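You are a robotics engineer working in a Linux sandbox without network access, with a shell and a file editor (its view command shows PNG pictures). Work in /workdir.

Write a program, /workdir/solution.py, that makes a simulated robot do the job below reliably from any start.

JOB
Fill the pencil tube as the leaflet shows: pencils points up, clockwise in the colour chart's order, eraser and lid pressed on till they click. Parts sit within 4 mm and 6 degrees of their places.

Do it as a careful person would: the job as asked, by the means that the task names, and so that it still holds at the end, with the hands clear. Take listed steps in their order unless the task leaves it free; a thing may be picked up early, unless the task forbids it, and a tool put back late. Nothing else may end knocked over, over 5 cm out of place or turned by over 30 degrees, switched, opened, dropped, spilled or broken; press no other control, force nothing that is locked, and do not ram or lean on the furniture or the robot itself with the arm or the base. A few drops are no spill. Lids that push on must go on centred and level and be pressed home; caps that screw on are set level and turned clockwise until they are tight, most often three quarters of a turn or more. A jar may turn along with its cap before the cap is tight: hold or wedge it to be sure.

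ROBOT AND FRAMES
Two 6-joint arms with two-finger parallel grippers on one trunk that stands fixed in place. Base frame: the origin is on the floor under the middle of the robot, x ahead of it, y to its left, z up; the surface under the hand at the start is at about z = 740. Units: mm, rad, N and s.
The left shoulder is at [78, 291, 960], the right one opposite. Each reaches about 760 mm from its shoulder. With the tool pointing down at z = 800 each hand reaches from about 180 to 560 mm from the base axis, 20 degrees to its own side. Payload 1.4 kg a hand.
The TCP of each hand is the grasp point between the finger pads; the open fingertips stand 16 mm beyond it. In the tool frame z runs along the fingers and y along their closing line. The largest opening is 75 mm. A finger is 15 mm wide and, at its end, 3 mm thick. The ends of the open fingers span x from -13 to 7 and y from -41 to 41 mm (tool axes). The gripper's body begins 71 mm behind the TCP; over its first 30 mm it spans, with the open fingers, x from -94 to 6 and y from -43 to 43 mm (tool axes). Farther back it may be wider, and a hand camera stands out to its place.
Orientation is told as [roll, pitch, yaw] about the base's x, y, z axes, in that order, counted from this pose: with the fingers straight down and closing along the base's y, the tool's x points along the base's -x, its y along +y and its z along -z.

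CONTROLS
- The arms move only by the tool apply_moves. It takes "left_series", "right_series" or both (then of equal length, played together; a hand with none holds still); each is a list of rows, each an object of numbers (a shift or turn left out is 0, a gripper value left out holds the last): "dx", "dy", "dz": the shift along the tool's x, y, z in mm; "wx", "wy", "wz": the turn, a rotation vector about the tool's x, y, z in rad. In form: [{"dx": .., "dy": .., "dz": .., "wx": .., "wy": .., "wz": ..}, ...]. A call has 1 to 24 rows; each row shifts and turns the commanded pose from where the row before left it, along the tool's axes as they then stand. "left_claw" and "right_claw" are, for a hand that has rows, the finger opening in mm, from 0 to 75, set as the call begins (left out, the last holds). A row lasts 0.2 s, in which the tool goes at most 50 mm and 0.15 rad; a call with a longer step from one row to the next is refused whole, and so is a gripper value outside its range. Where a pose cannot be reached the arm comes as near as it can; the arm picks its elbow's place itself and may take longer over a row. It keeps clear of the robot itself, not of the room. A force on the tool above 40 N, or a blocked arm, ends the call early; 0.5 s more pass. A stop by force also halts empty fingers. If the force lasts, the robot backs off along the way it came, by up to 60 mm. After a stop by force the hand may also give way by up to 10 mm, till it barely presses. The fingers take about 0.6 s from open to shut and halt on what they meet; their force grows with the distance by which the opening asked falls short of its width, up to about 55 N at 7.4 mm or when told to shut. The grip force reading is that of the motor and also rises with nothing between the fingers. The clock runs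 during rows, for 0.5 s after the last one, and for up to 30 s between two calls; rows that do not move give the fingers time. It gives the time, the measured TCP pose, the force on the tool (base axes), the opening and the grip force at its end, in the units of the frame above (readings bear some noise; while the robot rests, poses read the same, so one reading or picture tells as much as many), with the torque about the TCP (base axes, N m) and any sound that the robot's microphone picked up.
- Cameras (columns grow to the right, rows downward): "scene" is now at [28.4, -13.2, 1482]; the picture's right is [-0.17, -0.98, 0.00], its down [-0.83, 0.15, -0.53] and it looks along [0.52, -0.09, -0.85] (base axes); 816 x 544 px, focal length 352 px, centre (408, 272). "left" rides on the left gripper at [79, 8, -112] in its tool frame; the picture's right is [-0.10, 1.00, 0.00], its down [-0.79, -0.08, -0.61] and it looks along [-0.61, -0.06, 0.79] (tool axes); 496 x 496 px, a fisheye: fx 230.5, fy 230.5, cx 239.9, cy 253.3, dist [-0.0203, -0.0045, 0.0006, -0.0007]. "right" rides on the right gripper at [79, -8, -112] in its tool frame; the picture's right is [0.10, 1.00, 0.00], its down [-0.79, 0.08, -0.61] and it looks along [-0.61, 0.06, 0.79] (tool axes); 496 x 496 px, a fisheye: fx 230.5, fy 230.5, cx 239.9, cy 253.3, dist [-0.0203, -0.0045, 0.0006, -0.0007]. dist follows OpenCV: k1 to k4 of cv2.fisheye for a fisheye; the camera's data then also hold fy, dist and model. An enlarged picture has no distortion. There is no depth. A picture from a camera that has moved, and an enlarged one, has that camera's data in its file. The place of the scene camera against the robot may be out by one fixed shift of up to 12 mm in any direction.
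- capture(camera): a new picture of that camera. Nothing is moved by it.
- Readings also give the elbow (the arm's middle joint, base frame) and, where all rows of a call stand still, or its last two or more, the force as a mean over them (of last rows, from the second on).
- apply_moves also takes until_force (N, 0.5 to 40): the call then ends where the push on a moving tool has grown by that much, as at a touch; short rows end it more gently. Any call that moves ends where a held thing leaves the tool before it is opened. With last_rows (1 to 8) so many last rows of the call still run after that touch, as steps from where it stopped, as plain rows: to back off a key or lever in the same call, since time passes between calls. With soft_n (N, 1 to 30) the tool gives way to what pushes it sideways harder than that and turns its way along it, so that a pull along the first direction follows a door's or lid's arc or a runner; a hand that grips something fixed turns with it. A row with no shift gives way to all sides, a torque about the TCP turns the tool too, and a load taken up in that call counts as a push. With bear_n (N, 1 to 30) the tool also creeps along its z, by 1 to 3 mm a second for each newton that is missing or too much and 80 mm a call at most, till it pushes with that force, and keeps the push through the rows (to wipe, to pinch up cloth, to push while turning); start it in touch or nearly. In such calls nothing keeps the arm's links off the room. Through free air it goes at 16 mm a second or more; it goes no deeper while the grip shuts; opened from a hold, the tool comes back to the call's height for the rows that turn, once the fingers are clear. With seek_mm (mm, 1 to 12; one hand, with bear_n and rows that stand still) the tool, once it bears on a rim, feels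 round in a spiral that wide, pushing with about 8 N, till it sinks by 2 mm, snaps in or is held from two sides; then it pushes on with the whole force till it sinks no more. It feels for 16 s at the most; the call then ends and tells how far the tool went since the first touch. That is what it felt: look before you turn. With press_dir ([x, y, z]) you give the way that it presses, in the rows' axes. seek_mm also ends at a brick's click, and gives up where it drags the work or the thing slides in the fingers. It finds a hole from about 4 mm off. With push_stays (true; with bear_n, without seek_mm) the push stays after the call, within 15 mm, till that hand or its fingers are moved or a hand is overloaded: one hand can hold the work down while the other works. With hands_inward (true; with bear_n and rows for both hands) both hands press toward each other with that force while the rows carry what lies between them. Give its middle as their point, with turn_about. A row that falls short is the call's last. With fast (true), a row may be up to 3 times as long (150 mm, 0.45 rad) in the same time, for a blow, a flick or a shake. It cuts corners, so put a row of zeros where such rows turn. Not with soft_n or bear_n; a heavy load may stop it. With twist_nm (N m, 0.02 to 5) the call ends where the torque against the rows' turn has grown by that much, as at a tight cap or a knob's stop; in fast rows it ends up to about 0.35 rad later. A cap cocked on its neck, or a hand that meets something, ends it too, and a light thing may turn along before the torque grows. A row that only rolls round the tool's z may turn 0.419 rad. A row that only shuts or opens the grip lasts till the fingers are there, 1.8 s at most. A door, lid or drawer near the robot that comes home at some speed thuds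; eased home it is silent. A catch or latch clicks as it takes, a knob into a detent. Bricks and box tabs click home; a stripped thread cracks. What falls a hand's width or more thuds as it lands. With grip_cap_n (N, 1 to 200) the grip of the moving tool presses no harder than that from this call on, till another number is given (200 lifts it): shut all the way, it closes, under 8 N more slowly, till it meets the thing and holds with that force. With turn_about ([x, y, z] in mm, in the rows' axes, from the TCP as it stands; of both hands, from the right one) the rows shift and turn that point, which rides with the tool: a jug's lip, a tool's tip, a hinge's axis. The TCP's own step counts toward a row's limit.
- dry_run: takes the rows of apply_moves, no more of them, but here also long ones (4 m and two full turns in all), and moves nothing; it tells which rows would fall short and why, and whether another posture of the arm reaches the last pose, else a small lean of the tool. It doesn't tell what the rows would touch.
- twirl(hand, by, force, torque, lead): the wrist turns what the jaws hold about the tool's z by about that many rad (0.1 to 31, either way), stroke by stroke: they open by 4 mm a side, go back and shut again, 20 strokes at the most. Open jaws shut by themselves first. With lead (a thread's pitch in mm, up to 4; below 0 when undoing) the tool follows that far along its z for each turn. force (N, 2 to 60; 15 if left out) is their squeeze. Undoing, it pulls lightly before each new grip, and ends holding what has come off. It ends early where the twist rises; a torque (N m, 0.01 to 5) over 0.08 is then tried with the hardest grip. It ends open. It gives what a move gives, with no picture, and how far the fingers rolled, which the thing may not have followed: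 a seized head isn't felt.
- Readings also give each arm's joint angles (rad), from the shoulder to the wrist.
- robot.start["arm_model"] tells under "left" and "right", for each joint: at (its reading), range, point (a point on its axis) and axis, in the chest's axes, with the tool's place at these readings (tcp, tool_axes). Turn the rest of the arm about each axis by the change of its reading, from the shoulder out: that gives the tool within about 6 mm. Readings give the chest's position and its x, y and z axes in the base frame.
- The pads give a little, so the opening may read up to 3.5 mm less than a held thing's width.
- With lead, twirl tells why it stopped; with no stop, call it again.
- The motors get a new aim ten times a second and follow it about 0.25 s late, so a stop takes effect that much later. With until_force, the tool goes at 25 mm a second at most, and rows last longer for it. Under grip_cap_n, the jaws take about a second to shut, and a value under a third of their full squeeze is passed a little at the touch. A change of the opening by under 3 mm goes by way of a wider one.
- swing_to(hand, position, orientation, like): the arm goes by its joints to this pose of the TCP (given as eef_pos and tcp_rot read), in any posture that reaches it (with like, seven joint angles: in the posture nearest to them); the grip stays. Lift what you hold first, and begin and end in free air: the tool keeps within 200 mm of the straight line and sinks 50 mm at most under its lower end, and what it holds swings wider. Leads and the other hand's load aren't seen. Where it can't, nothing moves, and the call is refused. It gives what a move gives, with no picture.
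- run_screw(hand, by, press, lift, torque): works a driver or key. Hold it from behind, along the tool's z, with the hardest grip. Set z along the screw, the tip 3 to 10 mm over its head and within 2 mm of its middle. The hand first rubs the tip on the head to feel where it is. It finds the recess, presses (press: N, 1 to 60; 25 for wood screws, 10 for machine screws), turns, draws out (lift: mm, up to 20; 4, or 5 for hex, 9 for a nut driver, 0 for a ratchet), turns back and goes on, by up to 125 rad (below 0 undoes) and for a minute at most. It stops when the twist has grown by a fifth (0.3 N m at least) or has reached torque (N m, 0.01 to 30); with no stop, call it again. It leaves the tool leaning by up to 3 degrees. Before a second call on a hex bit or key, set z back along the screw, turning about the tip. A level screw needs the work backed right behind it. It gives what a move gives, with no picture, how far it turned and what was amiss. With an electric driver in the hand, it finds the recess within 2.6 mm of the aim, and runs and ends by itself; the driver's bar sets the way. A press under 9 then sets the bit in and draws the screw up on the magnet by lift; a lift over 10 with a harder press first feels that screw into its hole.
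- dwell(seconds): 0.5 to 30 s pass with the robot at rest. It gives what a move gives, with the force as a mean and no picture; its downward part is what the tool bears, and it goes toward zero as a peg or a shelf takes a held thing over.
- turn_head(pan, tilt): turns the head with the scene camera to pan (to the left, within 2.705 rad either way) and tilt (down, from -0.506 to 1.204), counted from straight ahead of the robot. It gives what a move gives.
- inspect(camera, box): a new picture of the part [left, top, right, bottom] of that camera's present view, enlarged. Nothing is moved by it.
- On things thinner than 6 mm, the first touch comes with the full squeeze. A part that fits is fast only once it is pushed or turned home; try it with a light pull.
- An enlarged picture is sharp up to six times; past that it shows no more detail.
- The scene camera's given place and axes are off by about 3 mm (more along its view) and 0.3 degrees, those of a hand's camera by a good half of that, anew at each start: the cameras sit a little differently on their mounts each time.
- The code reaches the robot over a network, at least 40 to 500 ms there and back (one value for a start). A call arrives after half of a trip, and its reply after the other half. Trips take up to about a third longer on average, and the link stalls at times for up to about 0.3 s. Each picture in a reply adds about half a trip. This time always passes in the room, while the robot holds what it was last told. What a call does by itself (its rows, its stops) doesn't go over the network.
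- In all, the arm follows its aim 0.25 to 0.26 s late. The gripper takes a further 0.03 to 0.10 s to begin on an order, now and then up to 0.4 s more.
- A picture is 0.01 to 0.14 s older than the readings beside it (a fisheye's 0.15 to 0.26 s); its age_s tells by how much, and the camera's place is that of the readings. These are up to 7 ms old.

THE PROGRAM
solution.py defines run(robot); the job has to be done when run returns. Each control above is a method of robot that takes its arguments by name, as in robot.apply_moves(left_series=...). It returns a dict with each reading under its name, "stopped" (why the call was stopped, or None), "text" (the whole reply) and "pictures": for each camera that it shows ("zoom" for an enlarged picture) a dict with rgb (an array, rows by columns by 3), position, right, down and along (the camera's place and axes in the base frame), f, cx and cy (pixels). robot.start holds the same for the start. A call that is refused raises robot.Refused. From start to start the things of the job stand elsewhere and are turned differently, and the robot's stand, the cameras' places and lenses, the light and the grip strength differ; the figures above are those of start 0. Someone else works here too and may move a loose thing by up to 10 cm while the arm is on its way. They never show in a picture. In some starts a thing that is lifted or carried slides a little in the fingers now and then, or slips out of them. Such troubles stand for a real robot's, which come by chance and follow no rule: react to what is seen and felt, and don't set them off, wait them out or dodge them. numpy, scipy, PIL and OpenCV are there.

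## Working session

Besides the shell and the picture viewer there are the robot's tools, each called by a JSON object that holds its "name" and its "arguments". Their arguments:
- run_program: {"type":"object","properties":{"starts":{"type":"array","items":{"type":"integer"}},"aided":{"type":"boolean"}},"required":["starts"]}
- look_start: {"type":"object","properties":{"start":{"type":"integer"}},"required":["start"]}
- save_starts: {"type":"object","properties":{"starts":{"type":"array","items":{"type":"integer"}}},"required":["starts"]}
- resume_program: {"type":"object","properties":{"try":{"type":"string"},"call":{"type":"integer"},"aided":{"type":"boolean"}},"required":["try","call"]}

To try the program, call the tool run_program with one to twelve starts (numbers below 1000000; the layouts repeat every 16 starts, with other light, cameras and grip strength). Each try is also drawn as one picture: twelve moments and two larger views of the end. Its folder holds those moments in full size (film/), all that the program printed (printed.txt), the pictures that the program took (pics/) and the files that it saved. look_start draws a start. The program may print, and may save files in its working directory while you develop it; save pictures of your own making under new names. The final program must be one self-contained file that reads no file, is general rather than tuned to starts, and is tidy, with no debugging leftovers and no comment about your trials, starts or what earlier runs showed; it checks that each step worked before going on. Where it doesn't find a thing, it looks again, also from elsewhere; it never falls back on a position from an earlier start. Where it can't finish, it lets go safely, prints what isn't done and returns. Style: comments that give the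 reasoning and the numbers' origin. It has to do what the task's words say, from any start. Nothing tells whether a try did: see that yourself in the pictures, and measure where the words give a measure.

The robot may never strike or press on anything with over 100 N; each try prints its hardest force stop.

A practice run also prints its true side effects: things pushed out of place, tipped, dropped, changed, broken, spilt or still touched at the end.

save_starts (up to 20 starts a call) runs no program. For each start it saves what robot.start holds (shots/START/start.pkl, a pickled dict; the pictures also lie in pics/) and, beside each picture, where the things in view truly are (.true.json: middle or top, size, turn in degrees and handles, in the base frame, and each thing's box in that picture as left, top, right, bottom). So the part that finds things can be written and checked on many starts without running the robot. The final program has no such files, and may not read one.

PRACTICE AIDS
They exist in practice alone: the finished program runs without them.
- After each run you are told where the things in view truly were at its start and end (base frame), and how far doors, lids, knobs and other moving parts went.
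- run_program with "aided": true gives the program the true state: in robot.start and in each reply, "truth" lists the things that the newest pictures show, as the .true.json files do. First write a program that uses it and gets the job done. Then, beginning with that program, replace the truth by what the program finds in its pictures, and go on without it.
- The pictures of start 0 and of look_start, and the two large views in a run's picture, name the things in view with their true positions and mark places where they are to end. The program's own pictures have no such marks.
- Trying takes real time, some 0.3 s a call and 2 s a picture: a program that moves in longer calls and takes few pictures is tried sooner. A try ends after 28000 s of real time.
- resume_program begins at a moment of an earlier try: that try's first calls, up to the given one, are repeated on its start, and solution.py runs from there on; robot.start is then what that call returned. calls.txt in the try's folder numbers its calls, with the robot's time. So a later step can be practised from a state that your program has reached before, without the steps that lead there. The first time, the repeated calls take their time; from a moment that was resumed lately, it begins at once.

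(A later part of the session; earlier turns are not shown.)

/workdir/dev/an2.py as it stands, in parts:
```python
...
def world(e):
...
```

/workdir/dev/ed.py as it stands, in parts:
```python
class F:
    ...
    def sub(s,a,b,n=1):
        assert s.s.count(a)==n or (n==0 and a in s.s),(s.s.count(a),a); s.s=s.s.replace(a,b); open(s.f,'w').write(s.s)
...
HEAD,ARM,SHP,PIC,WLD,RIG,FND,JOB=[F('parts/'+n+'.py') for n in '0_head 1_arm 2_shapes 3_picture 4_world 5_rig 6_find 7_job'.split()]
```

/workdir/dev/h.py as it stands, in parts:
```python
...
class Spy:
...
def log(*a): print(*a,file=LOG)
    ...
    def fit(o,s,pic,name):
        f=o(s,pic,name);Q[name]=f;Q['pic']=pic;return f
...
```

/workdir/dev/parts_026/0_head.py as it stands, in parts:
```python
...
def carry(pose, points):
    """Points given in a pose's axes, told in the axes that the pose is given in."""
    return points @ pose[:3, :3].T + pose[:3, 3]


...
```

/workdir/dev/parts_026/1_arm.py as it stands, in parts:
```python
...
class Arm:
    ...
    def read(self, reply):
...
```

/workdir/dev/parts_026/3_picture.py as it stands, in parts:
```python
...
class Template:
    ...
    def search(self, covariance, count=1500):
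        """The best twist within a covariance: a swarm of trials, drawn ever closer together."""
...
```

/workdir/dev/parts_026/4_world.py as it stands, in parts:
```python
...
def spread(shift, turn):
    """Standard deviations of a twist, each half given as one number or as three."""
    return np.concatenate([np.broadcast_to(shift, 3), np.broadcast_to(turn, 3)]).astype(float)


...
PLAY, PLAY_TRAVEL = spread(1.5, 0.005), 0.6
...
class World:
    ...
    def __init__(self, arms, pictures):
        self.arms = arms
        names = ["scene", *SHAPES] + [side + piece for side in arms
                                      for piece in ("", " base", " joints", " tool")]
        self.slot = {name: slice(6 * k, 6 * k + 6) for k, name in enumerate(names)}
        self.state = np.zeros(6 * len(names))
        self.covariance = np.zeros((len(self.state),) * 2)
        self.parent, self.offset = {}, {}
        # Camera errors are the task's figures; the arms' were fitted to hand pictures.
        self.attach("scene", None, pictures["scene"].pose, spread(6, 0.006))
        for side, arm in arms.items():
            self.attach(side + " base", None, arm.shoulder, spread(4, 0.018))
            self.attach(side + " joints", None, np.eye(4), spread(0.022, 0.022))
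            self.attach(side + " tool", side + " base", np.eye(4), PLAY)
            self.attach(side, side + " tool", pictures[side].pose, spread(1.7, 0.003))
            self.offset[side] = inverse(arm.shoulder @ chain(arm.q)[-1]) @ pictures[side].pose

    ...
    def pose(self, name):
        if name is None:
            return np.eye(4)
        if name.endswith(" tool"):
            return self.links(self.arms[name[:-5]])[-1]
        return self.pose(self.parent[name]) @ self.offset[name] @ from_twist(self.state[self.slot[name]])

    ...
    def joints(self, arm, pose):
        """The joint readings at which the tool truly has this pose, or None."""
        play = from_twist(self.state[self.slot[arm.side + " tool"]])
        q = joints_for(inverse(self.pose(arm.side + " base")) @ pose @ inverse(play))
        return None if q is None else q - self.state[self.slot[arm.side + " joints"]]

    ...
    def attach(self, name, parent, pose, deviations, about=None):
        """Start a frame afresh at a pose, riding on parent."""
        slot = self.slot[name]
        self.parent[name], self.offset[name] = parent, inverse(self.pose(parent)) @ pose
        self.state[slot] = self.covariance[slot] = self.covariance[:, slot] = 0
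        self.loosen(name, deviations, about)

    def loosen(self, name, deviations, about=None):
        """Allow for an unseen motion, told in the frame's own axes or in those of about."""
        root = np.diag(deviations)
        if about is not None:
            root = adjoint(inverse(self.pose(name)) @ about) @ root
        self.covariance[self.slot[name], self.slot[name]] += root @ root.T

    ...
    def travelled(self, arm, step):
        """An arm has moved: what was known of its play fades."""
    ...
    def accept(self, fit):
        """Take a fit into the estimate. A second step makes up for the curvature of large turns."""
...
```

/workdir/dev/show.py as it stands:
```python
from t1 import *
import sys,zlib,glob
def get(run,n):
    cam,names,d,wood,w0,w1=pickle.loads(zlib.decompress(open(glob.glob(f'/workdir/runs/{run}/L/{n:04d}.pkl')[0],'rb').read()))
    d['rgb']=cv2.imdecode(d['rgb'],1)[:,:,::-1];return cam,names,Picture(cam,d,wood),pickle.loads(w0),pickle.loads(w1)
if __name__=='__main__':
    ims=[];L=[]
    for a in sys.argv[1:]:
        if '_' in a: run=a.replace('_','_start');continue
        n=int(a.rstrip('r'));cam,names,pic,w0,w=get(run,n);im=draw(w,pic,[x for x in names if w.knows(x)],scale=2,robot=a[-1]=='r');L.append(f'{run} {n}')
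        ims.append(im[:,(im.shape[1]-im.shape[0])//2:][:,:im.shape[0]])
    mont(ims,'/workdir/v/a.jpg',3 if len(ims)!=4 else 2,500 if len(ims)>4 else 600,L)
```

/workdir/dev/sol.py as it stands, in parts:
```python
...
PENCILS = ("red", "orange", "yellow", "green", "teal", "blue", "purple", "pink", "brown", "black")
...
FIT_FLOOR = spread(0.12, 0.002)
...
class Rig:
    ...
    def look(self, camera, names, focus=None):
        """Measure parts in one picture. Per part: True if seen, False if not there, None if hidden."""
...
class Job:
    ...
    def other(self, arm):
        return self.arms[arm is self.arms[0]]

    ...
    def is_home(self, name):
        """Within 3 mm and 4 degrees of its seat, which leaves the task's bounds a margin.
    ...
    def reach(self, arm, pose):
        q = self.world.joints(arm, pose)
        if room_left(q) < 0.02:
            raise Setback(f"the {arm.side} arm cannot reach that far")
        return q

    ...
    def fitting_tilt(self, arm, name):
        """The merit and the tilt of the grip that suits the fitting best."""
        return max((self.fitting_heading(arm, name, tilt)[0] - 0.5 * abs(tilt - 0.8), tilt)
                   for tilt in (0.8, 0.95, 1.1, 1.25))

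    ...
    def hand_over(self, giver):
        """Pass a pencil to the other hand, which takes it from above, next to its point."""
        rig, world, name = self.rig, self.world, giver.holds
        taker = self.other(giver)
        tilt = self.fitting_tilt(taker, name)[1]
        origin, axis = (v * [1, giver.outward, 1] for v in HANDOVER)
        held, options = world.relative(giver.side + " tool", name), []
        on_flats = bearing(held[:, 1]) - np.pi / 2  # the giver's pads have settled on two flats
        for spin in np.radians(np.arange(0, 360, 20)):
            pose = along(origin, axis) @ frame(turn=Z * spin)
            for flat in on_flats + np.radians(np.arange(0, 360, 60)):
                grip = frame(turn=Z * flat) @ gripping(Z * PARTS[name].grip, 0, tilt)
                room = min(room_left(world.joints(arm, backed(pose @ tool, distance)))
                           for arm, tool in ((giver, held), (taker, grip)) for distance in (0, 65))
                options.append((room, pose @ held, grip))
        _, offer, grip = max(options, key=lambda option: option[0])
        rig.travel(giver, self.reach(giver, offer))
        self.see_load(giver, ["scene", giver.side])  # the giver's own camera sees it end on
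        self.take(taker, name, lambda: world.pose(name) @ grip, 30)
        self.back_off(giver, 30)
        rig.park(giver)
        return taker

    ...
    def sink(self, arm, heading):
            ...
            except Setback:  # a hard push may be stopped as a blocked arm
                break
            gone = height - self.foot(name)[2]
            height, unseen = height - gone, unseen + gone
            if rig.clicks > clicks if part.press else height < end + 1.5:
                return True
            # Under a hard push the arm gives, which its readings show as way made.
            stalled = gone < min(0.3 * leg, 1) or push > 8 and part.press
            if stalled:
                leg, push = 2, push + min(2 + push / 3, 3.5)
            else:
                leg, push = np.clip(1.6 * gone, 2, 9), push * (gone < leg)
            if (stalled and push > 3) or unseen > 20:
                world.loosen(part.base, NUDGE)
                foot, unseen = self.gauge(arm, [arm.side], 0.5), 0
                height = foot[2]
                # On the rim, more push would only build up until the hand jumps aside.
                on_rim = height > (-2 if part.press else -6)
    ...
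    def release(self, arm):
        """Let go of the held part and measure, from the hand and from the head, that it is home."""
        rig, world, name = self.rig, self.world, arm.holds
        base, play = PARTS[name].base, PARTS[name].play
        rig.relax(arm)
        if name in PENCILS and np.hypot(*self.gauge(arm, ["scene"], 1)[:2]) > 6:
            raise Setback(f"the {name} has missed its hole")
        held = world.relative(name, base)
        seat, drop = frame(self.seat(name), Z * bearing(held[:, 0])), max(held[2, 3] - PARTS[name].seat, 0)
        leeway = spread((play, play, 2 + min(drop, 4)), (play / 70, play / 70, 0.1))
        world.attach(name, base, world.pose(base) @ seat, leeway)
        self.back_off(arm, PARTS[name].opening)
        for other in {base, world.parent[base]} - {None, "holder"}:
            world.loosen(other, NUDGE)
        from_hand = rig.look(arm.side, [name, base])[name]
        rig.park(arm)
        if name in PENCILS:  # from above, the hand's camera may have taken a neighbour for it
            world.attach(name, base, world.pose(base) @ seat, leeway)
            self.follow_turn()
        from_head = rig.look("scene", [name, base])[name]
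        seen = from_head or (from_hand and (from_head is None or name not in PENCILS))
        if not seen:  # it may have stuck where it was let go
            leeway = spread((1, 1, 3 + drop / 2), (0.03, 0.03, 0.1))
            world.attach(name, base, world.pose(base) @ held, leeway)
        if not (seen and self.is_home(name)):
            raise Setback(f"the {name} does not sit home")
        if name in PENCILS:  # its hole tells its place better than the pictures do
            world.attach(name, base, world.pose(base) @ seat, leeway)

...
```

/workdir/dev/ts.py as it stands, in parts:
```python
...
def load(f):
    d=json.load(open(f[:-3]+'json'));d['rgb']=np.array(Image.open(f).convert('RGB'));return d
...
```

View /workdir/v/a.jpg

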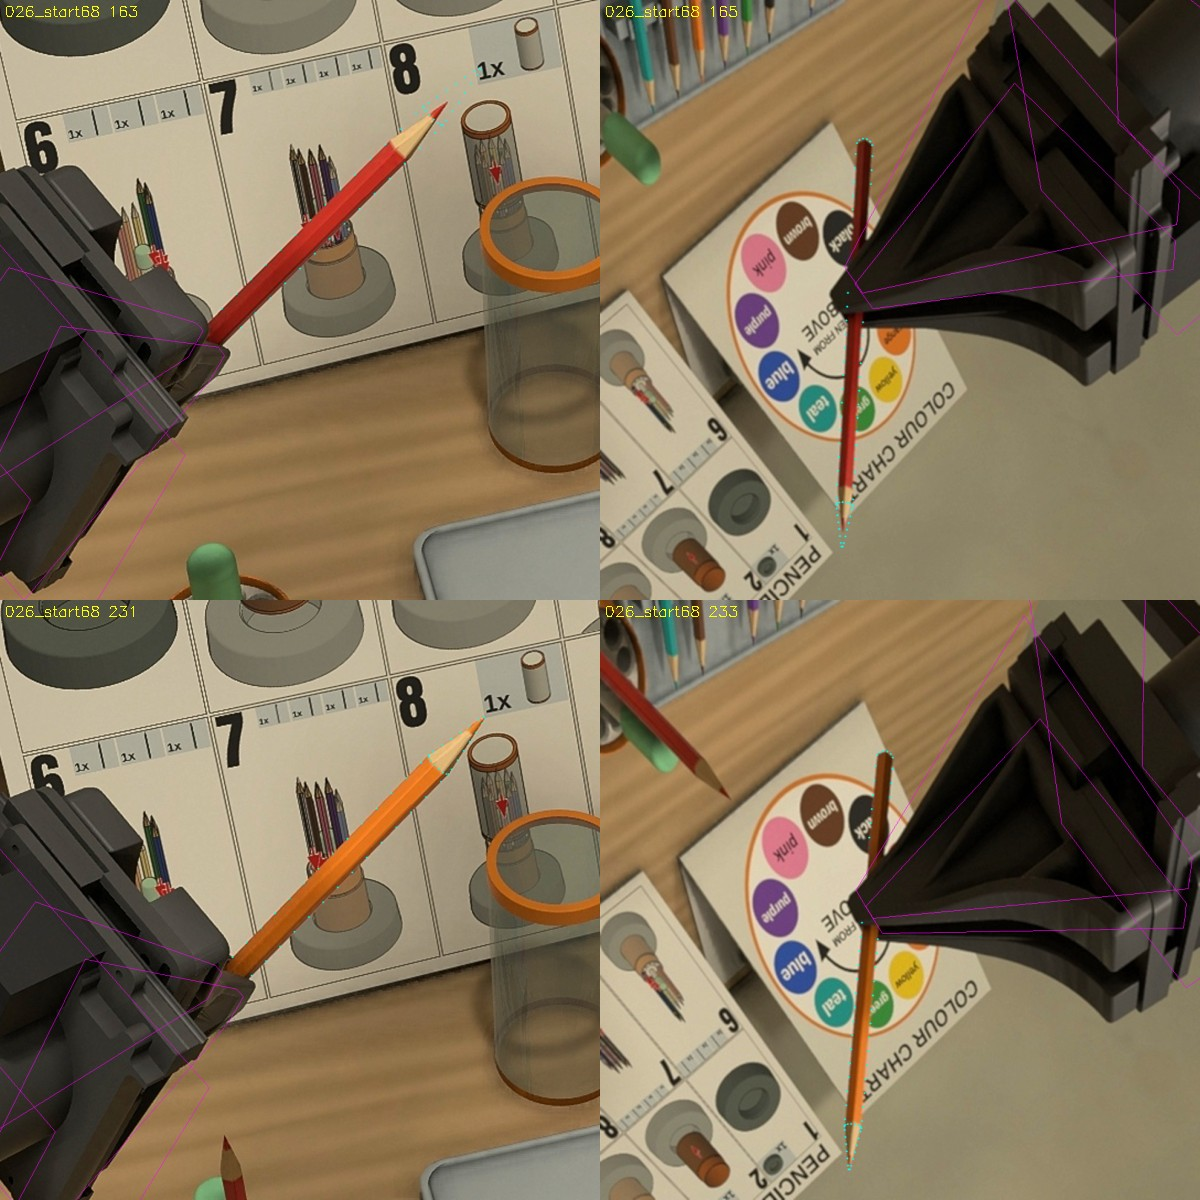

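```bash
cd /workdir/runs; grep -A5 "== set_down" 026_start89/log.txt 026_start105/log.txt 025_start73/log.txt | grep LOOK | cut -c1-170; seg(){ awk -v a=$2 -v b=$3 '$1+0>=a && $1+0<=b' $1/log.txt | cut -c1-165; }; seg 026_start105 150 200 | grep -v " s[lr] "; echo; seg 026_start69 845 885
```

```text
026_start89/log.txt-167 LOOK right f1316 eraser:q0.94/17 d1.3 | [-287.5 -718.1  279.4] lean [-113   98] sd [7.5 6.5 7.9] T[ 0 -7 -5]
026_start89/log.txt-235 LOOK left f731 red:q0.91/24 d0.6 | [-450.   317.6  290.7] lean [511 847] sd [4.2 2.9 5.5] T[ 2 -6 -3]
026_start89/log.txt-426 LOOK left f724 yellow:q0.91/24 d0.4 | [-445.4  324.3  287.5] lean [526 841] sd [4.2 2.7 5.8] T[ 4 -7 -1]
026_start89/log.txt-531 LOOK left f711 green:q0.86/23 d1.7 | [-443.9  326.3  288.7] lean [527 840] sd [4.2 2.6 5.9] T[ 5 -7 -2]
026_start89/log.txt-729 LOOK left f718 blue:q0.85/21 d1.0 | [-432.9  343.4  286.6] lean [560 818] sd [4.1 2.6 5.8] T[ 5 -7 -2]
026_start89/log.txt-985 LOOK left f711 pink:q0.66/24 d7.0 | [-434.2  339.1  293.5] lean [552 833] sd [3.9 2.6 6.5] T[ 4 -8 -3]
026_start89/log.txt-1186 LOOK left f695 black:q0.88/26 d0.5 | [-459.2  307.   282.7] lean [494 859] sd [4.3 2.5 6.1] T[ 5 -6  0]
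026_start105/log.txt-150 LOOK right f1278 eraser:q0.95/21 d1.9 | [-684.1 -360.3  280.1] lean [-18 121] sd [7.3 5.7 7.7] T[ 2 -1 -3]
026_start105/log.txt-256 LOOK left f693 red:q0.78/28 d1.6 | [-146.2  532.2  286. ] lean [939 333] sd [4.2 2.9 5.4] T[-1 -2  2]
026_start105/log.txt-439 LOOK left f676 yellow:q0.95/26 d0.4 | [-144.9  532.5  283.6] lean [935 328] sd [3.9 2.6 5.3] T[ 0 -3 -2]
026_start105/log.txt-548 LOOK left f715 green:q0.81/27 d1.0 | [-133.6  534.1  287.4] lean [947 308] sd [4.  2.6 5.5] T[ 0 -4  1]
026_start105/log.txt-752 LOOK left f681 blue:q0.96/27 d0.3 | [-40.9 551.5 282.1] lean [981 145] sd [4.1 2.5 5.3] T[ 0 -4 -2]
026_start105/log.txt-1004 LOOK left f674 pink:q0.91/29 d0.4 | [ -2.5 551.2 281.5] lean [990  74] sd [4.2 2.6 5.6] T[ 0 -4 -2]
026_start105/log.txt-1189 LOOK left f679 black:q0.81/27 d0.5 | [ 43.8 552.2 282. ] lean [993  -3] sd [4.4 2.6 6.3] T[ 0 -4 -2]
025_start73/log.txt-170 LOOK right f1334 eraser:q1.00/20 d1.2 | [-244.6 -728.8  283.9] lean [-103   87] sd [6.7 4.6 6.5] T[ 4 -1 -3]
025_start73/log.txt-242 LOOK left f749 red:q0.81/22 d0.8 | [-476.2  282.7  288.2] lean [443 893] sd [4.4 3.  5.2] T[-2  0  2]
025_start73/log.txt-433 LOOK left f723 yellow:q0.90/23 d0.8 | [-482.8  273.4  284.4] lean [422 896] sd [4.1 2.7 5.3] T[-4  2 -2]
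025_start73/log.txt-699 LOOK left f736 blue:q0.90/21 d1.0 | [-449.5  319.9  285.9] lean [517 844] sd [3.9 2.7 5.3] T[-2  2 -2]
025_start73/log.txt-885 LOOK left f712 pink:q0.86/25 d0.3 | [-454.5  314.8  287.5] lean [505 856] sd [3.9 2.6 5.4] T[-3  4  2]
025_start73/log.txt-1078 LOOK left f729 black:q0.70/20 d1.3 | [-477.5  279.   283.9] lean [435 889] sd [4.3 2.6 5.9] T[-3  2 -3]
150 LOOK right f1278 eraser:q0.95/21 d1.9 | [-684.1 -360.3  280.1] lean [-18 121] sd [7.3 5.7 7.7] T[ 2 -1 -3]
152 TRAVEL right t=320.1 to [377.9  -4.5 800.2] room 1.08 w15.9 
162 CLAW right (40,) w39.8 grip 0.1 F[-0.2 -1.5  0.7] 
167 TRAVEL right t=345.9 to [ 245.6 -535.7 1056.3] room 0.74 w39.8 
169 LOOK scene f2524 eraser:q0.91/34 d1.1  T[ 2 -3  0]
169 == take eraser 40
170 TRAVEL left t=357.5 to [340.6  41.6 855.1] room 0.70 w40.4 
171 LOOK left f1696 eraser:q0.93/34 d1.3  T[ 2 -3  0]
174 LOOK left f1850 eraser:q0.09/34 d0.3 
174 PRINT eraser: the left camera does not show the eraser where it was
174 == recover
176 CLAW left (52.4,) w52.1 grip 0.1 F[-2.3  1.3  1.3] 
179 TRAVEL left t=374.7 to [ 248.   536.1 1051.2] room 0.74 w52.1 
181 LOOK scene f2515 holder:q0.82/93 d0.3  T[ 0 -3  0]
181 == fit eraser
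182 LOOK scene f2524 eraser:q0.10/34 d0.9  T[-55 -45  -3]
183 LOOK scene f2524 eraser:q0.12/34 d4.4  T[-55 -45  -3]
194 CONFIRM eraser True g0.87 [340.2 -32.4 751.2]
194 == take eraser 40
196 TRAVEL left t=413.1 to [269.3 -79.  849.6] room 0.37 w40.0 
197 LOOK left f1612 eraser:q0.90/34 d6.3  T[ 3 -4  0]
200 LOOK left f1850 eraser:q0.92/32 d1.5  T[ 2 -4  1]

845  sr 2.5 1.4 0.4 -23.6 > 0.6 0.9 -0.1 r -2 -1 8 
846 LOOK right f873 black:hid insert:q0.85/26 d0.1 tube:q0.92/93 d1.1 | [-15.5  11.5  94.1] lean [-2  0] sd [0.5 0.8 0.8] T[ 1  5 -1]
847  sr 1.5 0.6 0.4 -7.3 > -0.8 -0.6 -1.3 r -4 5 6 
847 == insert 0.7149128622350522
848 LOOK right f830 black:q0.72/24 d2.1 insert:q0.81/27 d0.1 tube:q0.93/100 d0.5 | [-15.9  10.4  88.5] lean [2 0] sd [0.4 0.7 0.9] T[1 5 0]
849 LOOK scene f2347 black:q0.71/36 d0.5 insert:q0.91/18 d0.1 tube:q0.90/111 d0.1 | [-15.5  10.2  88.1] lean [ 7 -3] sd [0.3 0.3 0.5] T[0 4 0]
850  sr 0.6 -0.7 0.6 -5.8 > -0.2 0.1 -0.1 r 3 2 7 
850 == sink 0.7149128622350522
851  sr 0.6 -0.2 0.1 -4.0 > -0.4 -0.3 0.2 r 3 4 6 F 4 0 2 push 0 z 78.3 
852  sr 0.6 -0.4 -0.3 -6.7 > 0.5 0.3 0.8 r 3 -2 6 F 0 -2 2 push 0 z 70.7 
853  sr 0.6 0.4 0.3 -9.0 > 0.7 -0.3 1.3 r 2 -2 10 F -0 -1 2 push 0 z 60.4 
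854 LOOK right f938 black:hid insert:q0.81/25 d0.3 tube:q0.94/100 d1.1 | [-15.5  11.5  60.4] lean [ 2 -5] sd [1.3 2.1 1. ] T[0 4 0]
855  sr 0.6 0.5 0.3 -7.2 > 0.3 -0.1 -0.1 r -0 0 9 F 2 -0 2 push 0 z 53.2 
856  sr 0.6 0.2 -0.1 -3.6 > 0.4 0.4 0.9 r 3 -10 11 F -2 0 2 push 0 z 48.7 
857  sr 0.6 0.3 0.4 -3.0 > 0.3 -0.2 -0.1 r 1 -5 10 F 5 1 2 push 0 z 45.8 
857 == release
859 LOOK scene f2347 black:q0.99/16 d3.2 insert:q0.83/18 d0.1 tube:q0.90/111 d0.1 | [-12.9   9.2  45.8] lean [-13   6] sd [1.6 0.5 1.9] T[-1  3 -2]
860 CLAW right (19,) w18.2 grip 0.1 F[ 1.9  0.7 -0.2] 
861  sr 8.0 -10.1 -8.9 20.8 > -0.1 -0.1 1.0 r 2 2 -0 
862  sr 8.0 -5.1 -4.5 10.9 > -0.2 -0.5 1.5 r 2 1 -0 
863  sr 8.0 -5.3 -5.0 12.4 > -0.4 -0.9 0.8 r 3 2 2 
864 LOOK right f339 black:q0.75/48 d2.9 insert:hid | [-15.   11.1   2.2] lean [-1 -1] sd [0.7 0.7 2.1] T[ 1  5 -1]
865 TRAVEL right t=1361.9 to [ 246.9 -545.2 1045.8] room 0.74 w18.2 
868 LOOK scene f2355 black:q0.82/41 d12.0 insert:q0.83/18 d0.2 | [-15.2  10.7  14.8] lean [-2 -6] sd [0.7 0.5 2.5] T[ -1   5 -14]
868 PRINT black: the black does not sit home
868 == recover
869 LOOK scene f2347 holder:q0.76/96 d0.1  T[-1  4  0]
870 == fit black
871 LOOK scene f2347 black:q0.80/41 d0.3 | [-15.3  10.7  15. ] lean [-2 -5] sd [1.  0.5 2.4] T[  0   6 -14]
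871 == take black 19
872 TRAVEL right t=1375.7 to [ 337.  -178.5  981.1] room 0.83 w18.2 
873 LOOK right f574 black:q0.71/52 d0.9 | [-15.4  10.7  15.6] lean [-1 -3] sd [0.9 0.5 1.5] T[  0   5 -14]
874  sr 2.5 12.4 4.7 -35.2 > 1.6 0.6 3.3 r 3 -14 -0 
875  sr 2.5 1.6 0.6 3.3 > -1.0 -0.1 -3.5 r -10 13 -2 
876  sr 2.5 -1.0 -0.1 -3.5 > -0.5 0.1 -1.2 r -6 5 0 
877 LOOK right f515 black:q0.61/52 d0.4 | [-15.4  10.7  15.7] lean [-1 -3] sd [0.9 0.5 1.4] T[  0   5 -14]
878  sr 1.8 8.1 3.6 -23.5 > 2.6 0.9 2.3 r 3 -12 -0 
879  sr 1.8 2.6 0.9 2.3 > 1.1 0.9 1.4 r 0 -6 2 
880 LOOK right f472 black:q0.69/52 d0.6 | [-15.3  10.8  15.7] lean [-2 -3] sd [0.9 0.5 1.2] T[  5   8 -12]
881 CLAW right (0, 20) w6.0 grip 21.4 F[3.  0.8 0.8] 
881 == insert 0.4060185861031971
882 LOOK right f973 black:hid insert:hid tube:q0.94/95 d2.9 | [-15.1  13.5  14.6] lean [-5 -4] sd [4.  3.7 1.8] T[  5   6 -13]
883 LOOK scene f2347 black:hid insert:q0.75/17 d0.5 tube:q0.90/105 d0.6 | [-15.2  13.3  14.5] lean [-7 -2] sd [4.  3.7 1.8] T[  4   6 -13]
883 == sink 0.4060185861031971
884  sr 0.6 2.8 0.1 30.9 > 4.8 1.8 4.9 r 0 -17 -6 F 0 0 -4 push 0 z 40.5 
884 == release
```

```bash
cd /workdir/runs; python3 - <<'E'
import glob,re,numpy as np
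P="red orange yellow green teal blue purple pink brown black".split()
rows=[]
for d in sorted(glob.glob('02[3-6]_start*')):
    L=open(d+'/log.txt').read().split('\n');st=0
    for l in L:
        if '== release' in l: st=1;hand=None
        elif st==1 and 'CLAW' in l: st=2
        elif st==2 and 'LOOK' in l:
            m=re.search(r'LOOK (\w+) f\d+ (\w+):(\S+)',l)
            if m[2] not in P: st=0;continue
            z=re.search(r'\| \[\s*(\S+)\s+(\S+)\s+(\S+?)\s*\]',l);T=re.search(r'T\[\s*(\S+)\s+(\S+)\s+(\S+?)\]',l)
            r=(m[3],float(z[3]) if z else None,int(T[3]) if T else None)
            if m[1]!='scene': hand=r
            else: rows.append((d,l.split()[0],m[2],hand,r));st=0
        elif '==' in l and st: st=0
print(len(rows))
z=np.array([r[4][1] for r in rows if r[4][1] is not None]);print(np.percentile(z,[0,1,10,50,90,99,100]))
for r in rows:
    if r[4][1] is None or abs(r[4][1]-2.8)>4 or r[4][0]=='hid' or float(r[4][0][1:5])<.55 or (r[4][2] is not None and abs(r[4][2]+r[4][1]-2.8)>5): print(r)
E
cd ../dev; python3 show.py 026_69 868 864 026_67 543 523
```

```text
460
[-14.9    -2.512   1.      2.2     2.8     7.841  14.8  ]
('023_start37', '362', 'yellow', ('hid', 2.8, -1), ('q0.59/16', -9.2, 11))
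('023_start39', '905', 'black', ('q0.79/50', 10.3, -43), ('q0.97/32', 9.7, -42))
('023_start44', '852', 'pink', ('q0.76/50', 6.9, 7), ('q0.53/44', 4.0, 10))
('023_start49', '846', 'brown', ('q0.57/43', -14.6, -8), ('q0.40/29', -14.9, -8))
('023_start52', '460', 'green', ('q0.81/19', -13.4, 15), ('hid', -13.4, 15))
('023_start52', '922', 'black', ('q0.52/48', 2.8, 11), ('q0.43/34', 2.8, 11))
('024_start36', '308', 'orange', ('q0.68/32', 7.8, -7), ('q0.57/50', 7.8, -7))
('024_start40', '318', 'orange', ('q0.78/23', -5.9, 7), ('q0.71/46', -5.7, 7))
('024_start43', '411', 'yellow', ('q0.50/26', 7.0, -6), ('q0.94/37', 7.9, -7))
('024_start50', '405', 'yellow', ('q0.58/24', -4.8, 6), ('q0.76/29', -4.4, 5))
('024_start51', '845', 'brown', ('q0.78/52', 11.4, -11), ('q0.66/40', 9.5, -9))
('024_start53', '879', 'brown', ('q0.70/52', 12.7, -11), ('q0.50/44', 11.4, -10))
('025_start56', '548', 'teal', ('q0.93/34', 1.5, 0), ('hid', 2.8, -1))
('025_start61', '534', 'teal', ('q0.94/34', 2.2, -1), ('hid', 2.8, -2))
('026_start65', '526', 'teal', ('q0.91/35', 2.4, -1), ('hid', 2.8, -2))
('026_start69', '868', 'black', ('q0.75/48', 2.2, -1), ('q0.82/41', 14.8, -14))
('026_start71', '590', 'teal', ('q0.94/34', 1.9, -1), ('hid', 2.8, -1))
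```

View /workdir/v/a.jpg

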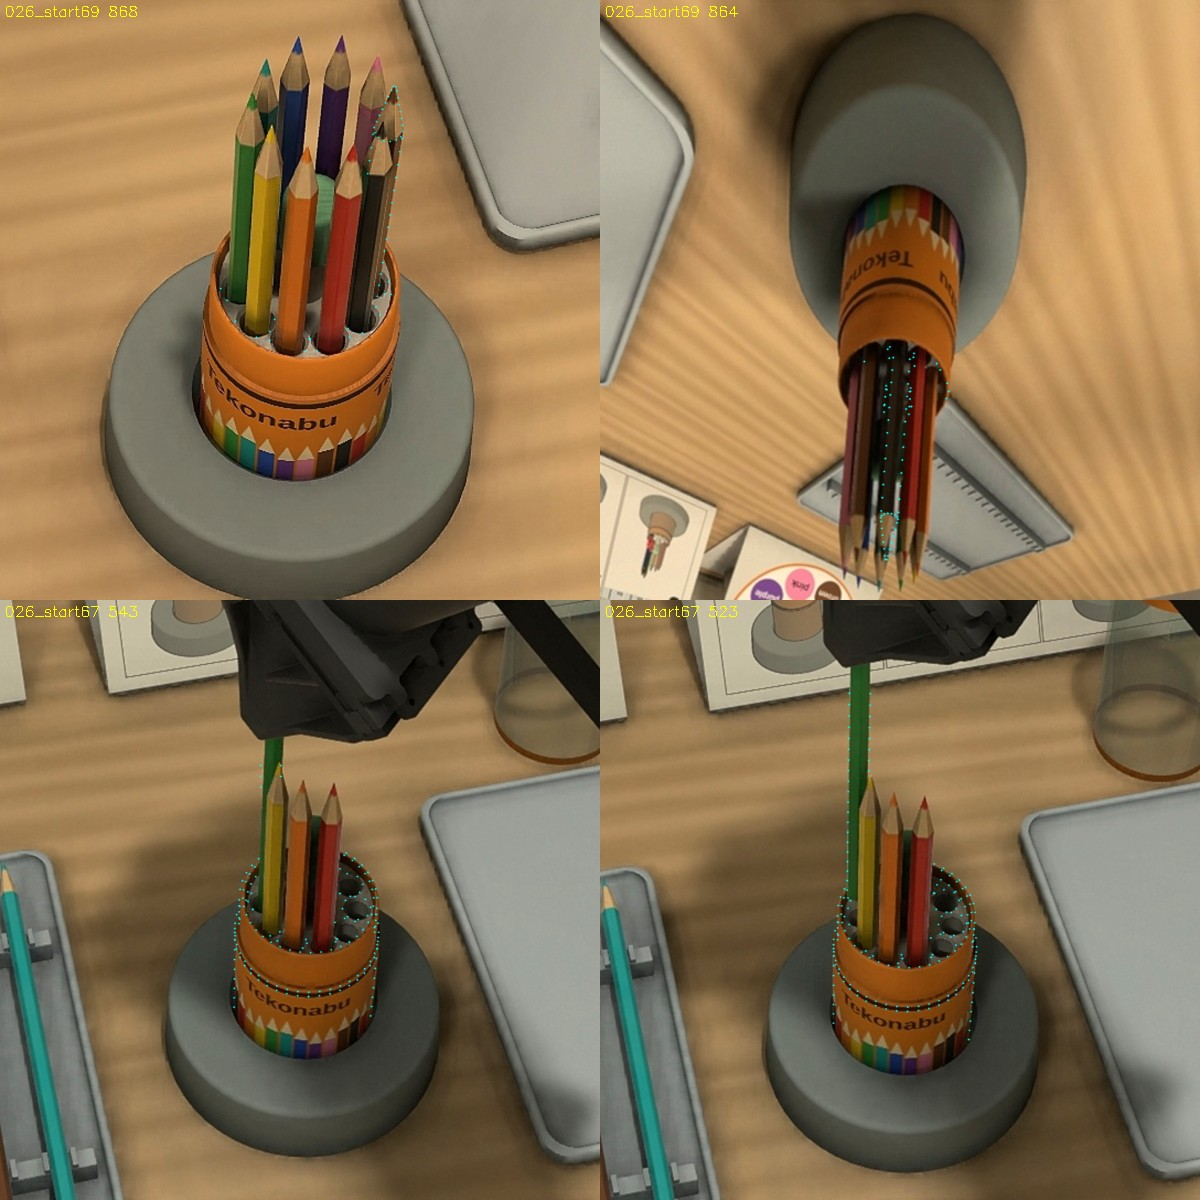

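```bash
cd /workdir/dev; sed -n 50,80p h.py; head -c 700 /workdir/runs/026_start89/joints.jsonl
```

```text
        r=o(s,name,g);cam=g.camera;poses=g.poses;save(s.rig,cam,[name]);log(f'{spy.n} CONFIRM {name} {r} g{g.score:.2f}',s.world.pose(name)[:3,3] if r else poses[0][:3,3]);return r
    wrap_(Finder,'confirm',conf)
    def extra():
        r=spy.last;return (f" STOP {r['stopped']}" if r.get('stopped') else '')+''.join(f' [{k}: {v}]' for k,v in r.items() if not k.startswith(('left_','right_','chest','head','left joints','right joints')) and k not in('heard','stopped','text','time','pictures','truth'))
    def steer(o,s,arm,goal,point,allowed,stride,push=None):
        m=s.miss(arm,goal,point);f=lambda v,d=1:' '.join(f'{x:.{d}f}' for x in v)
        Q['push']=push
        try: o(s,arm,goal,point,allowed,stride,push)
        finally:
            Q['push']=None
            m2=s.miss(arm,goal,point)
            log(f'{spy.n}  s{arm.side[0]} {allowed[0]} {f(m[:3])} > {f(m2[:3])} r {f(m2[3:]*1e3,0)}',*([f"F {f(arm.force,0)} push {push:.0f} z {(s.world.relative(arm.holds,PARTS[arm.holds].base) if arm.holds else s.tool(arm))[2,3]:.1f}"] if push is not None else []),extra())
    wrap_(Rig,'steer',steer)
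    def travel(o,s,arm,goal,**k):
        try: return o(s,arm,goal,**k)
        finally: log(f'{spy.n} TRAVEL {arm.side} t={spy.last.get("time")} to {s.tool(arm)[:3,3]} room {room_left(goal):.2f} w{arm.width:.1f}',extra())
    wrap_(Rig,'travel',travel)
    def claw(o,s,arm,*a,**k):
        o(s,arm,*a,**k);log(f'{spy.n} CLAW {arm.side} {a} w{arm.width} grip {spy.last[arm.side+"_gripper_force"]} F{arm.force}',extra())
    wrap_(Rig,'claw',claw)
    for nm in('fit','take','approach','insert','sink','release','hand_over','recover','set_down'):
        def f(o,s,*a,nm=nm,**k):
            ck(s);log(f'{spy.n} == {nm}',*[x for x in a if isinstance(x,(str,float,int))]);return o(s,*a,**k)
        if hasattr(Job,nm): wrap_(Job,nm,f)
    JL=open('joints.jsonl','w',buffering=1)
    def play(o,s,arm,aims,*a,**k):
        q0,a0,n0=arm.q.copy(),arm.aim.copy(),spy.n;r=o(s,arm,aims,*a,**k);f=sys._getframe(3).f_code.co_name
        print(json.dumps(dict(n=spy.n,side=arm.side,by=f,holds=arm.holds,ok=r,rows=len(aims),push=None if Q.get('push') is None else float(Q['push']),**{k:np.round(v,5).tolist() for k,v in dict(q0=q0,a0=a0,q1=arm.q,a1=arm.aim,F=arm.force,up=arm.slack[1],dn=arm.slack[-1]).items()})),file=JL);return r
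    wrap_(Rig,'play',play)
    sol.print=lambda *a:(log(spy.n,'PRINT',*a),print(spy.n,*a))
    return spy
{"n": 1, "side": "left", "by": "travel", "holds": null, "ok": null, "rows": 14, "push": null, "q0": [-0.03632, -0.07937, 1.966, 1.24803, -0.00224, -0.03432], "a0": [-0.03632, -0.07937, 1.966, 1.24803, -0.00224, -0.03432], "q1": [0.89713, -0.34867, 1.95663, 0.79868, -0.01095, -0.00658], "a1": [0.9, -0.328, 1.95, 0.782, 0.0, 0.0], "F": [0.3, -0.9, 1.0], "up": [0.006, 0.022, 0.016, 0.018, 0.01, 0.009], "dn": [0.006, 0.022, 0.016, 0.018, 0.01, 0.009]}
{"n": 3, "side": "right", "by": "travel", "holds": null, "ok": null, "rows": 16, "push": null, "q0": [0.82639, 0.40549, 1.29793, 1.43362, -0.01119, 0.81244], "a0": [0.82563, 0.40544, 1.298, 1.43361, -0.0112, 0.81169], "q1": [-0.89914, -0.35946, 1.9
```

```bash
cd /workdir/dev; cat > slk.py <<'E'
import json,glob,numpy as np,sys
F=np.array([0.006,0.022,0.016,0.018,0.010,0.009]);LEV=np.array([450,480,380,240,170,44])
D={}
for d in sorted(glob.glob('/workdir/runs/02[56]_start*')):
    D[d[-11:]]=[{k:(np.array(v) if isinstance(v,list) else v) for k,v in json.loads(l).items()} for l in open(d+'/joints.jsonl')]
def events(R,side):
    for r in R:
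        if r['side']!=side or r['ok'] or r['rows']==0: continue
        dq=r['q1']-r['q0'];da=r['a1']-r['a0'];lead=r['a1']-r['q1']
        moved=(abs(dq)>.0015)&(dq*lead>-0.6*F*abs(dq))
        yield r,np.sign(dq)*moved,lead
if __name__=='__main__':
  for k in ['026_start89','026_start67','026_start68']:
    for side in('left','right'):
        rows=[(r['q1'],w,l) for r,w,l in events(D[k],side) if r['by']=='steer' and r['push'] is None]
        Q=np.array([r[0] for r in rows]);cl=[];lab=[]
        for q in Q:
            i=next((i for i,c in enumerate(cl) if abs(c-q)[1:4].max()<.3),None)
            if i is None: cl.append(q);i=len(cl)-1
            lab.append(i)
        for i,c in enumerate(cl):
            S=[r for r,l in zip(rows,lab) if l==i]
            if len(S)<18: continue
            o=[]
            for j in(1,2,3):
                for way in(1,-1):
                    v=[way*r[2][j]*1e3 for r in S if r[1][j]==way];o.append(f'{np.median(v):4.0f}±{np.std(v):2.0f}' if len(v)>2 else '      -')
                o.append('|')
            print(k,side[0],np.round(c[1:4],1),len(S),*o)
E
python3 slk.py
```

```text
026_start89 l [-0.1  2.5 -0.1] 20   14± 4   18± 4 |       -   24± 6 |    9± 3   22± 8 |
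026_start89 l [1.  1.1 0.4] 30   22± 6   35± 6 |    8± 9    7±15 |   18± 8   20± 9 |
026_start89 l [ 0.8  1.5 -0.4] 61   25± 4   30± 5 |    8±11   -0±13 |   16±10   20± 8 |
026_start89 l [ 0.5  1.7 -0.2] 62   21± 8   25± 8 |   13± 7    4±13 |   20±10   22± 8 |
026_start89 l [0.4 2.3 0.2] 19   17± 2   23± 3 |    2± 6   11± 6 |   13± 3   13± 6 |
026_start89 l [0.6 1.8 0.2] 29   21± 4   24± 5 |    9± 6       - |   18± 5   17± 5 |
026_start89 l [0.4 1.3 0.2] 101   22± 8   30± 8 |   13± 8   -5± 3 |   12±12   22±10 |
026_start89 r [0.6 1.9 0.2] 44   19± 4   22± 4 |    6± 6   13± 8 |   13± 6   13± 6 |
026_start89 r [1.2 0.9 0.3] 20   19± 5   34± 3 |       -    5± 9 |   12± 9   -1±13 |
026_start67 l [0.4 1.9 0.3] 37   21± 5   21± 2 |   10± 7   23± 8 |   20± 5   11± 6 |
026_start67 l [ 0.1  2.  -0.3] 28       -   21± 4 |   17± 5       - |   20± 4       - |
026_start67 l [0.7 1.5 0.5] 26   24± 4   21± 3 |    4±10   18±12 |   14± 8   16± 7 |
026_start67 r [0.4 1.9 0.3] 133   17± 4   21± 7 |   11± 9    6±12 |   14± 7   15± 9 |
026_start67 r [0.4 1.5 0.7] 113   16± 9   22± 4 |   12± 7    8±12 |   14±12   17± 6 |
026_start67 r [-0.1  1.7  0.6] 32   16± 3   17± 2 |   12± 6       - |       -   19± 4 |
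026_start67 r [0.3 1.2 1. ] 43   11± 5   24± 6 |   13±11    1± 9 |    5± 9   19± 8 |
026_start68 l [0.3 2.1 0.1] 45   22± 3   24± 2 |    5± 7   19± 7 |   17± 6   17± 4 |
026_start68 l [ 0.1  2.  -0.4] 25       -   20± 2 |   17± 4       - |   22± 5       - |
026_start68 r [0.5 1.8 0.3] 90   19±12   23± 7 |   10± 7    8±10 |   16± 7   18± 8 |
026_start68 r [0.8 1.4 0.4] 29   23± 2   28±10 |   12± 8   24± 8 |   14± 5   19± 7 |
026_start68 r [0.7 1.1 0.9] 42       -   28± 4 |   11± 9   -2± 5 |       -   19± 9 |
026_start68 r [-0.3  2.   0.3] 33   15± 3       - |   11± 4   23±10 |       -   21± 5 |
026_start68 r [0.3 1.2 0.7] 23       -   26± 4 |   13± 5       - |       -   19± 4 |
```

```bash
cd /workdir/dev; cat > slk2.py <<'E'
from slk import *
# one-step prediction error of the lead (mrad) for several predictors
def run(pred,thr=.004):
    E={j:[] for j in range(6)};first={j:[] for j in range(6)}
    for k,R in D.items():
        for side in('left','right'):
            P=pred();n=0
            for r,w,l in events(R,side):
                dq=r['q1']-r['q0'];w=w*(abs(dq)>thr)
                if r['by']=='travel': P.travel(r['q1'],w,l);n=0;continue
                if r['by']!='steer' or r['push'] is not None: continue
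                p=P.get(r['q1'],w)
                for j in np.nonzero(w)[0]:
                    E[j].append(l[j]-p[j])
                    if n<2: first[j].append(l[j]-p[j])
                n+=1;P.learn(r['q1'],w,l)
    f=lambda E:' '.join(f'{1e3*np.mean(np.abs(E[j])):.1f}/{1e3*np.percentile(np.abs(E[j]),97):.0f}' for j in range(6))
    return f(E)+'  first '+f(first)
def cur(g=.7,lo=.1,hi=2.2,reset=True,couple=0,tr=0):
    class P:
        def __init__(s): s.s={1:F.copy(),-1:F.copy()}
        def travel(s,q,w,l):
            if reset: s.__init__()
            if tr: s.learn(q,w,l,tr)
        def get(s,q,w): return np.where(w>0,s.s[1],-s.s[-1])
        def learn(s,q,w,l,g=g):
            for way in(1,-1):
                m=w==way;d=g*(np.clip(way*l,lo*F,hi*F)-s.s[way]);s.s[way][m]+=d[m];s.s[-way][m]-=couple*d[m]
    return P
def mem(sig=.25,g=.7,lo=-.5,hi=2.5,w0=.5):
    class P(cur(g,lo,hi)):
        def __init__(s): s.s={1:F.copy(),-1:F.copy()};s.M=[]
        def travel(s,q,w,l):
            for way in(1,-1):
                num=w0*F;den=np.full(6,w0)
                for q2,w2,l2 in s.M:
                    k=np.exp(-((q-q2)[1:4]**2).sum()/2/sig**2)*(w2==way);num=num+k*np.clip(way*l2,lo*F,hi*F);den=den+k
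                s.s[way]=num/den
        def learn(s,q,w,l): super().learn(q,w,l);s.M.append((q,w,l))
    return P
for n,p in dict(cur=cur(),g5=cur(.5),g9=cur(.9),wide=cur(lo=-.6,hi=2.8),coup=cur(couple=.3),tr=cur(tr=.5),noreset=cur(reset=False),mem=mem(),mem15=mem(.15),mem4=mem(.4),memg4=mem(g=.4),memg2=mem(g=.2)).items(): print(f'{n:8}',run(p))
E
python3 slk2.py
```

```text
cur      2.0/6 4.0/12 6.2/19 5.3/16 3.2/9 2.6/7  first 2.1/6 4.7/14 6.4/19 5.6/16 3.5/9 2.6/8
g5       1.9/6 4.0/13 6.0/19 5.0/15 3.2/9 2.5/7  first 2.0/6 4.7/14 6.3/19 5.4/16 3.5/9 2.6/8
g9       2.1/6 4.2/13 6.5/20 5.6/17 3.4/9 2.7/8  first 2.1/6 4.8/14 6.5/20 5.9/17 3.6/10 2.7/8
wide     2.0/6 4.0/12 6.3/19 5.3/16 3.2/9 2.6/7  first 2.1/6 4.7/14 6.4/19 5.6/16 3.5/9 2.6/8
coup     2.0/6 4.1/13 6.2/19 5.3/16 3.3/9 2.6/7  first 2.1/6 4.8/14 6.3/19 5.6/16 3.5/10 2.6/8
tr       2.0/6 3.8/12 6.2/19 5.2/16 3.1/9 2.6/7  first 2.1/6 4.1/13 6.2/19 5.4/16 3.4/9 2.5/8
noreset  2.1/6 4.2/14 6.6/20 5.6/17 3.4/10 2.7/8  first 2.3/7 4.9/16 7.2/22 6.1/18 3.8/10 2.7/8
mem      2.0/6 3.6/11 6.2/19 5.2/16 3.1/9 2.6/7  first 2.1/6 3.7/12 6.1/19 5.3/16 3.2/9 2.5/7
mem15    2.0/6 3.7/11 6.2/19 5.2/16 3.1/9 2.6/7  first 2.1/6 3.8/12 6.1/19 5.4/16 3.3/9 2.5/7
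mem4     2.0/6 3.6/11 6.2/19 5.2/16 3.1/8 2.6/7  first 2.1/6 3.7/11 6.1/19 5.3/16 3.2/9 2.5/7
memg4    1.9/5 3.5/11 5.9/18 4.9/15 3.0/8 2.4/7  first 2.0/6 3.6/11 5.9/18 5.0/15 3.2/9 2.4/7
memg2    2.0/5 3.6/11 5.8/18 4.9/14 3.0/9 2.4/7  first 2.1/6 3.7/11 5.9/19 5.0/15 3.2/9 2.4/7
```

```bash
cd /workdir/dev; sed -n 23,48p h.py; cat > ho.py <<'E'
from show import *
import re,os
def cases(d):
    L=open(d+'/log.txt').read().split('\n');st=0
    for l in L:
        if '== hand_over' in l: st=1;C=[]
        elif st and 'LOOK' in l:
            T=re.search(r'T\[\s*(\S+)\s+(\S+)\s+(\S+?)\]',l);C.append((int(l.split()[0]),T and np.array([int(x) for x in T.groups()])))
        elif st and ('CLAW' in l or 'PRINT' in l):
            st=0
            if 'CLAW' in l and ref is not None and C[-1][1] is not None: yield C,ref
        elif 'LOOK' in l:
            T=re.search(r'T\[\s*(\S+)\s+(\S+)\s+(\S+?)\]',l);ref=T and np.array([int(x) for x in T.groups()])
OPT={'now':None,'3/.012':spread(3,.012),'5/.02':spread(5,.02)}
part=int(sys.argv[1]);out=[]
for d in sorted(glob.glob('/workdir/runs/02[56]_start*'))[part::2]:
    run=os.path.basename(d)
    for k,(C,ref) in enumerate(cases(d)):
        if k>2: break
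        G=[get(run,n) for n,_ in C];name=G[0][1][0];row=[run,C[0][0],name]
        mid=lambda w:carry(w.pose(name),87.5*Z)
        for o,sp in OPT.items():
            w=pickle.loads(pickle.dumps(G[0][3]));giver=w.parent[name]
            if sp is not None: w.loosen(giver,sp)
            qs=[]
            for cam,names,pic,w0,w1 in G:
                for s,a in w.arms.items():
                    dq=w0.arms[s].q-a.q;a.q=w0.arms[s].q.copy();a.width=w0.arms[s].width;w.travelled(a,dq)
                w.offset['scene']=w0.offset['scene']
                w.loosen(name,FIT_FLOOR/2);f=w.fit(pic,name);qs.append(f.quality if f else 0)
                if f and f.quality>.5: w.accept(f)
            e=C[-1][1]-ref+mid(G[-1][4])-mid(w);ax=w.pose(name)[:3,2]
            row.append((qs[0],qs[1],qs[-1],e@ax,np.linalg.norm(e-ax*(e@ax))))
        out.append(row)
pickle.dump(out,open(f'/tmp/ho{part}.pkl','wb'))
E
export OMP_NUM_THREADS=1; (timeout 550 python3 ho.py 0 &  timeout 550 python3 ho.py 1; wait); python3 - <<'E'
import pickle,numpy as np
R=pickle.load(open('/tmp/ho0.pkl','rb'))+pickle.load(open('/tmp/ho1.pkl','rb'));A=np.array([r[3:] for r in R]);print(A.shape)
np.set_printoptions(precision=2,suppress=True,linewidth=200)
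print(abs(A).mean(0));print(np.percentile(A[...,:3],5,axis=0));print(abs(A[...,3:]).max(0))
for r,a in zip(R,A):
    if a[:,:3].min()<.62 or abs(a[:,3]).max()>6: print(r[:3],*a)
E
```

```text
def install(robot,n=0):
    global LOG,SPY
    LOG=open('log.txt','w',buffering=1);os.makedirs('L',exist_ok=True);SPY=spy=Spy(robot,n)
    def wrap_(cls,name,f):
        o=getattr(cls,name);setattr(cls,name,lambda s,*a,**k:f(o,s,*a,**k))
    Q={}
    def fit(o,s,pic,name):
        f=o(s,pic,name);Q[name]=f;Q['pic']=pic;return f
    wrap_(World,'fit',fit)
    def enl(o,s,cam,box):
        p=o(s,cam,box);Q['w']=LIGHT or pickle.dumps(s.world);return p
    wrap_(Rig,'enlarged',enl)
    def save(s,cam,names):
        if LIGHT: return
        d=dict(spy.data);d['rgb']=cv2.imencode('.jpg',d['rgb'][:,:,::-1],[1,97])[1]
        open(f'L/{spy.n:04d}.pkl','wb').write(zlib.compress(pickle.dumps((cam,names,d,s.views[cam].wood,Q['w'],pickle.dumps(s.world))),1))
    def look(o,s,cam,names,*a,**k):
        t=time.process_time();r=o(s,cam,names,*a,**k);save(s,cam,names);w=s.world
        x=' '.join(f"{n}:"+(f"q{Q[n].quality:.2f}/{Q[n].count} d{np.linalg.norm(Q[n].twist[:3]):.1f}" if Q.get(n) else 'hid') for n in names[:4])
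        n=names[0];b=PARTS[n].base if n!='holder' else None;e=''
        if w.knows(n) and w.parent[n] is not None and w.knows(b):
            T=w.relative(n,b);e=f'| {T[:3,3]} lean {(T[:2,2]*1e3).astype(int)} sd {np.sqrt(np.diag(w.doubt(n,b)[0])[:3])}'
        t=spy.truth.get(n)
        if t and w.knows(n) and t.get('n')==spy.n: e+=f' T{(np.array(t["centre"])-carry(w.pose(n),Z*SHAPES[n].height/2)).round().astype(int)}'
        log(f'{spy.n} LOOK {cam} f{spy.data["f"]:.0f} {x} {e}');return r
    wrap_(Rig,'look',look)
(69, 3, 5)
[[0.92 0.9  0.92 1.26 1.97]
 [0.91 0.9  0.92 1.37 1.88]
 [0.91 0.91 0.92 1.29 1.78]]
[[0.86 0.83 0.87]
 [0.78 0.82 0.87]
 [0.81 0.85 0.87]]
[[4.42 8.4 ]
 [6.37 6.87]
 [7.12 6.97]]
['026_start105', 290, 'red'] [0.72 0.92 0.95 4.42 0.3 ] [0.73 0.9  0.95 6.37 0.7 ] [0.66 0.92 0.95 7.12 0.98]
['026_start68', 163, 'red'] [ 0.95  0.54  0.86 -0.83  8.4 ] [ 0.74  0.79  0.87 -3.18  3.11] [ 0.97  0.82  0.88 -1.29  3.7 ]
```

```bash
cd /workdir/dev; export OMP_NUM_THREADS=1; cat > e1.py <<'E'
from ed import *
WLD.sub('''            self.attach(side, side + " tool", pictures[side].pose, spread(1.7, 0.003))
''','''            # A held part shows a hand camera's sideways error. Its other shifts hardly show, and
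            # left as free they would soak up the arm's sag, so that the fingers miss their aim.
            self.attach(side, side + " tool", pictures[side].pose, spread((1.7, 0.7, 0.7), 0.003))
''')
JOB.sub('''        taker = self.other(giver)
        tilt = self.fitting_tilt(taker, name)[1]
''','''        rig.look(giver.side, [name])  # midway between the pads, it shows how that camera sits
        taker = self.other(giver)
        tilt = self.fitting_tilt(taker, name)[1]
''')
JOB.sub('''        rig.travel(giver, self.reach(giver, offer))
''','''        rig.travel(giver, self.reach(giver, offer))
        world.loosen(giver.side + " tool", 2 * PLAY)  # with its wrist bent up, an arm sags differently
''')
JOB.sub('''            if stalled:
                leg, push = 2''','''            if stalled and name in PENCILS and height < end + 9:
                return True  # it is well in its hole, and slides more freely once let go
            if stalled:
                leg, push = 2''')
JOB.sub('''        from_hand = rig.look(arm.side, [name, base])[name]
''','''        from_hand = rig.look(arm.side, [name, base])[name]
        low = from_hand and self.is_home(name)  # the head may take a point behind a pencil for its own
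''')
JOB.sub("if not (seen and self.is_home(name)):","if not (seen and (low or self.is_home(name))):")
E
PYTHONPATH=. python3 e1.py; ./build.sh; awk 'length>108' sol.py; grep -n "Camera errors" -B2 -A12 parts/4_world.py; (python3 mock.py 4 -p red,black 2>&1 | tail -5) & (python3 mock.py 9 -p red,orange 2>&1 | tail -3); wait
```

```text
36-        self.covariance = np.zeros((len(self.state),) * 2)
37-        self.parent, self.offset = {}, {}
38:        # Camera errors are the task's figures; the arms' were fitted to hand pictures.
39-        self.attach("scene", None, pictures["scene"].pose, spread(6, 0.006))
40-        for side, arm in arms.items():
41-            self.attach(side + " base", None, arm.shoulder, spread(4, 0.018))
42-            self.attach(side + " joints", None, np.eye(4), spread(0.022, 0.022))
43-            self.attach(side + " tool", side + " base", np.eye(4), PLAY)
44-            # A held part shows a hand camera's sideways error. Its other shifts hardly show, and
45-            # left as free they would soak up the arm's sag, so that the fingers miss their aim.
46-            self.attach(side, side + " tool", pictures[side].pose, spread((1.7, 0.7, 0.7), 0.003))
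47-            self.offset[side] = inverse(arm.shoulder @ chain(arm.q)[-1]) @ pictures[side].pose
48-
49-    @property
50-    def parts(self):
319 The pencil tube is filled and closed.
start 4 calls 319 t 51 missing [] gaps []
381 The pencil tube is filled and closed.
start 9 calls 381 t 115 missing [] gaps []
```

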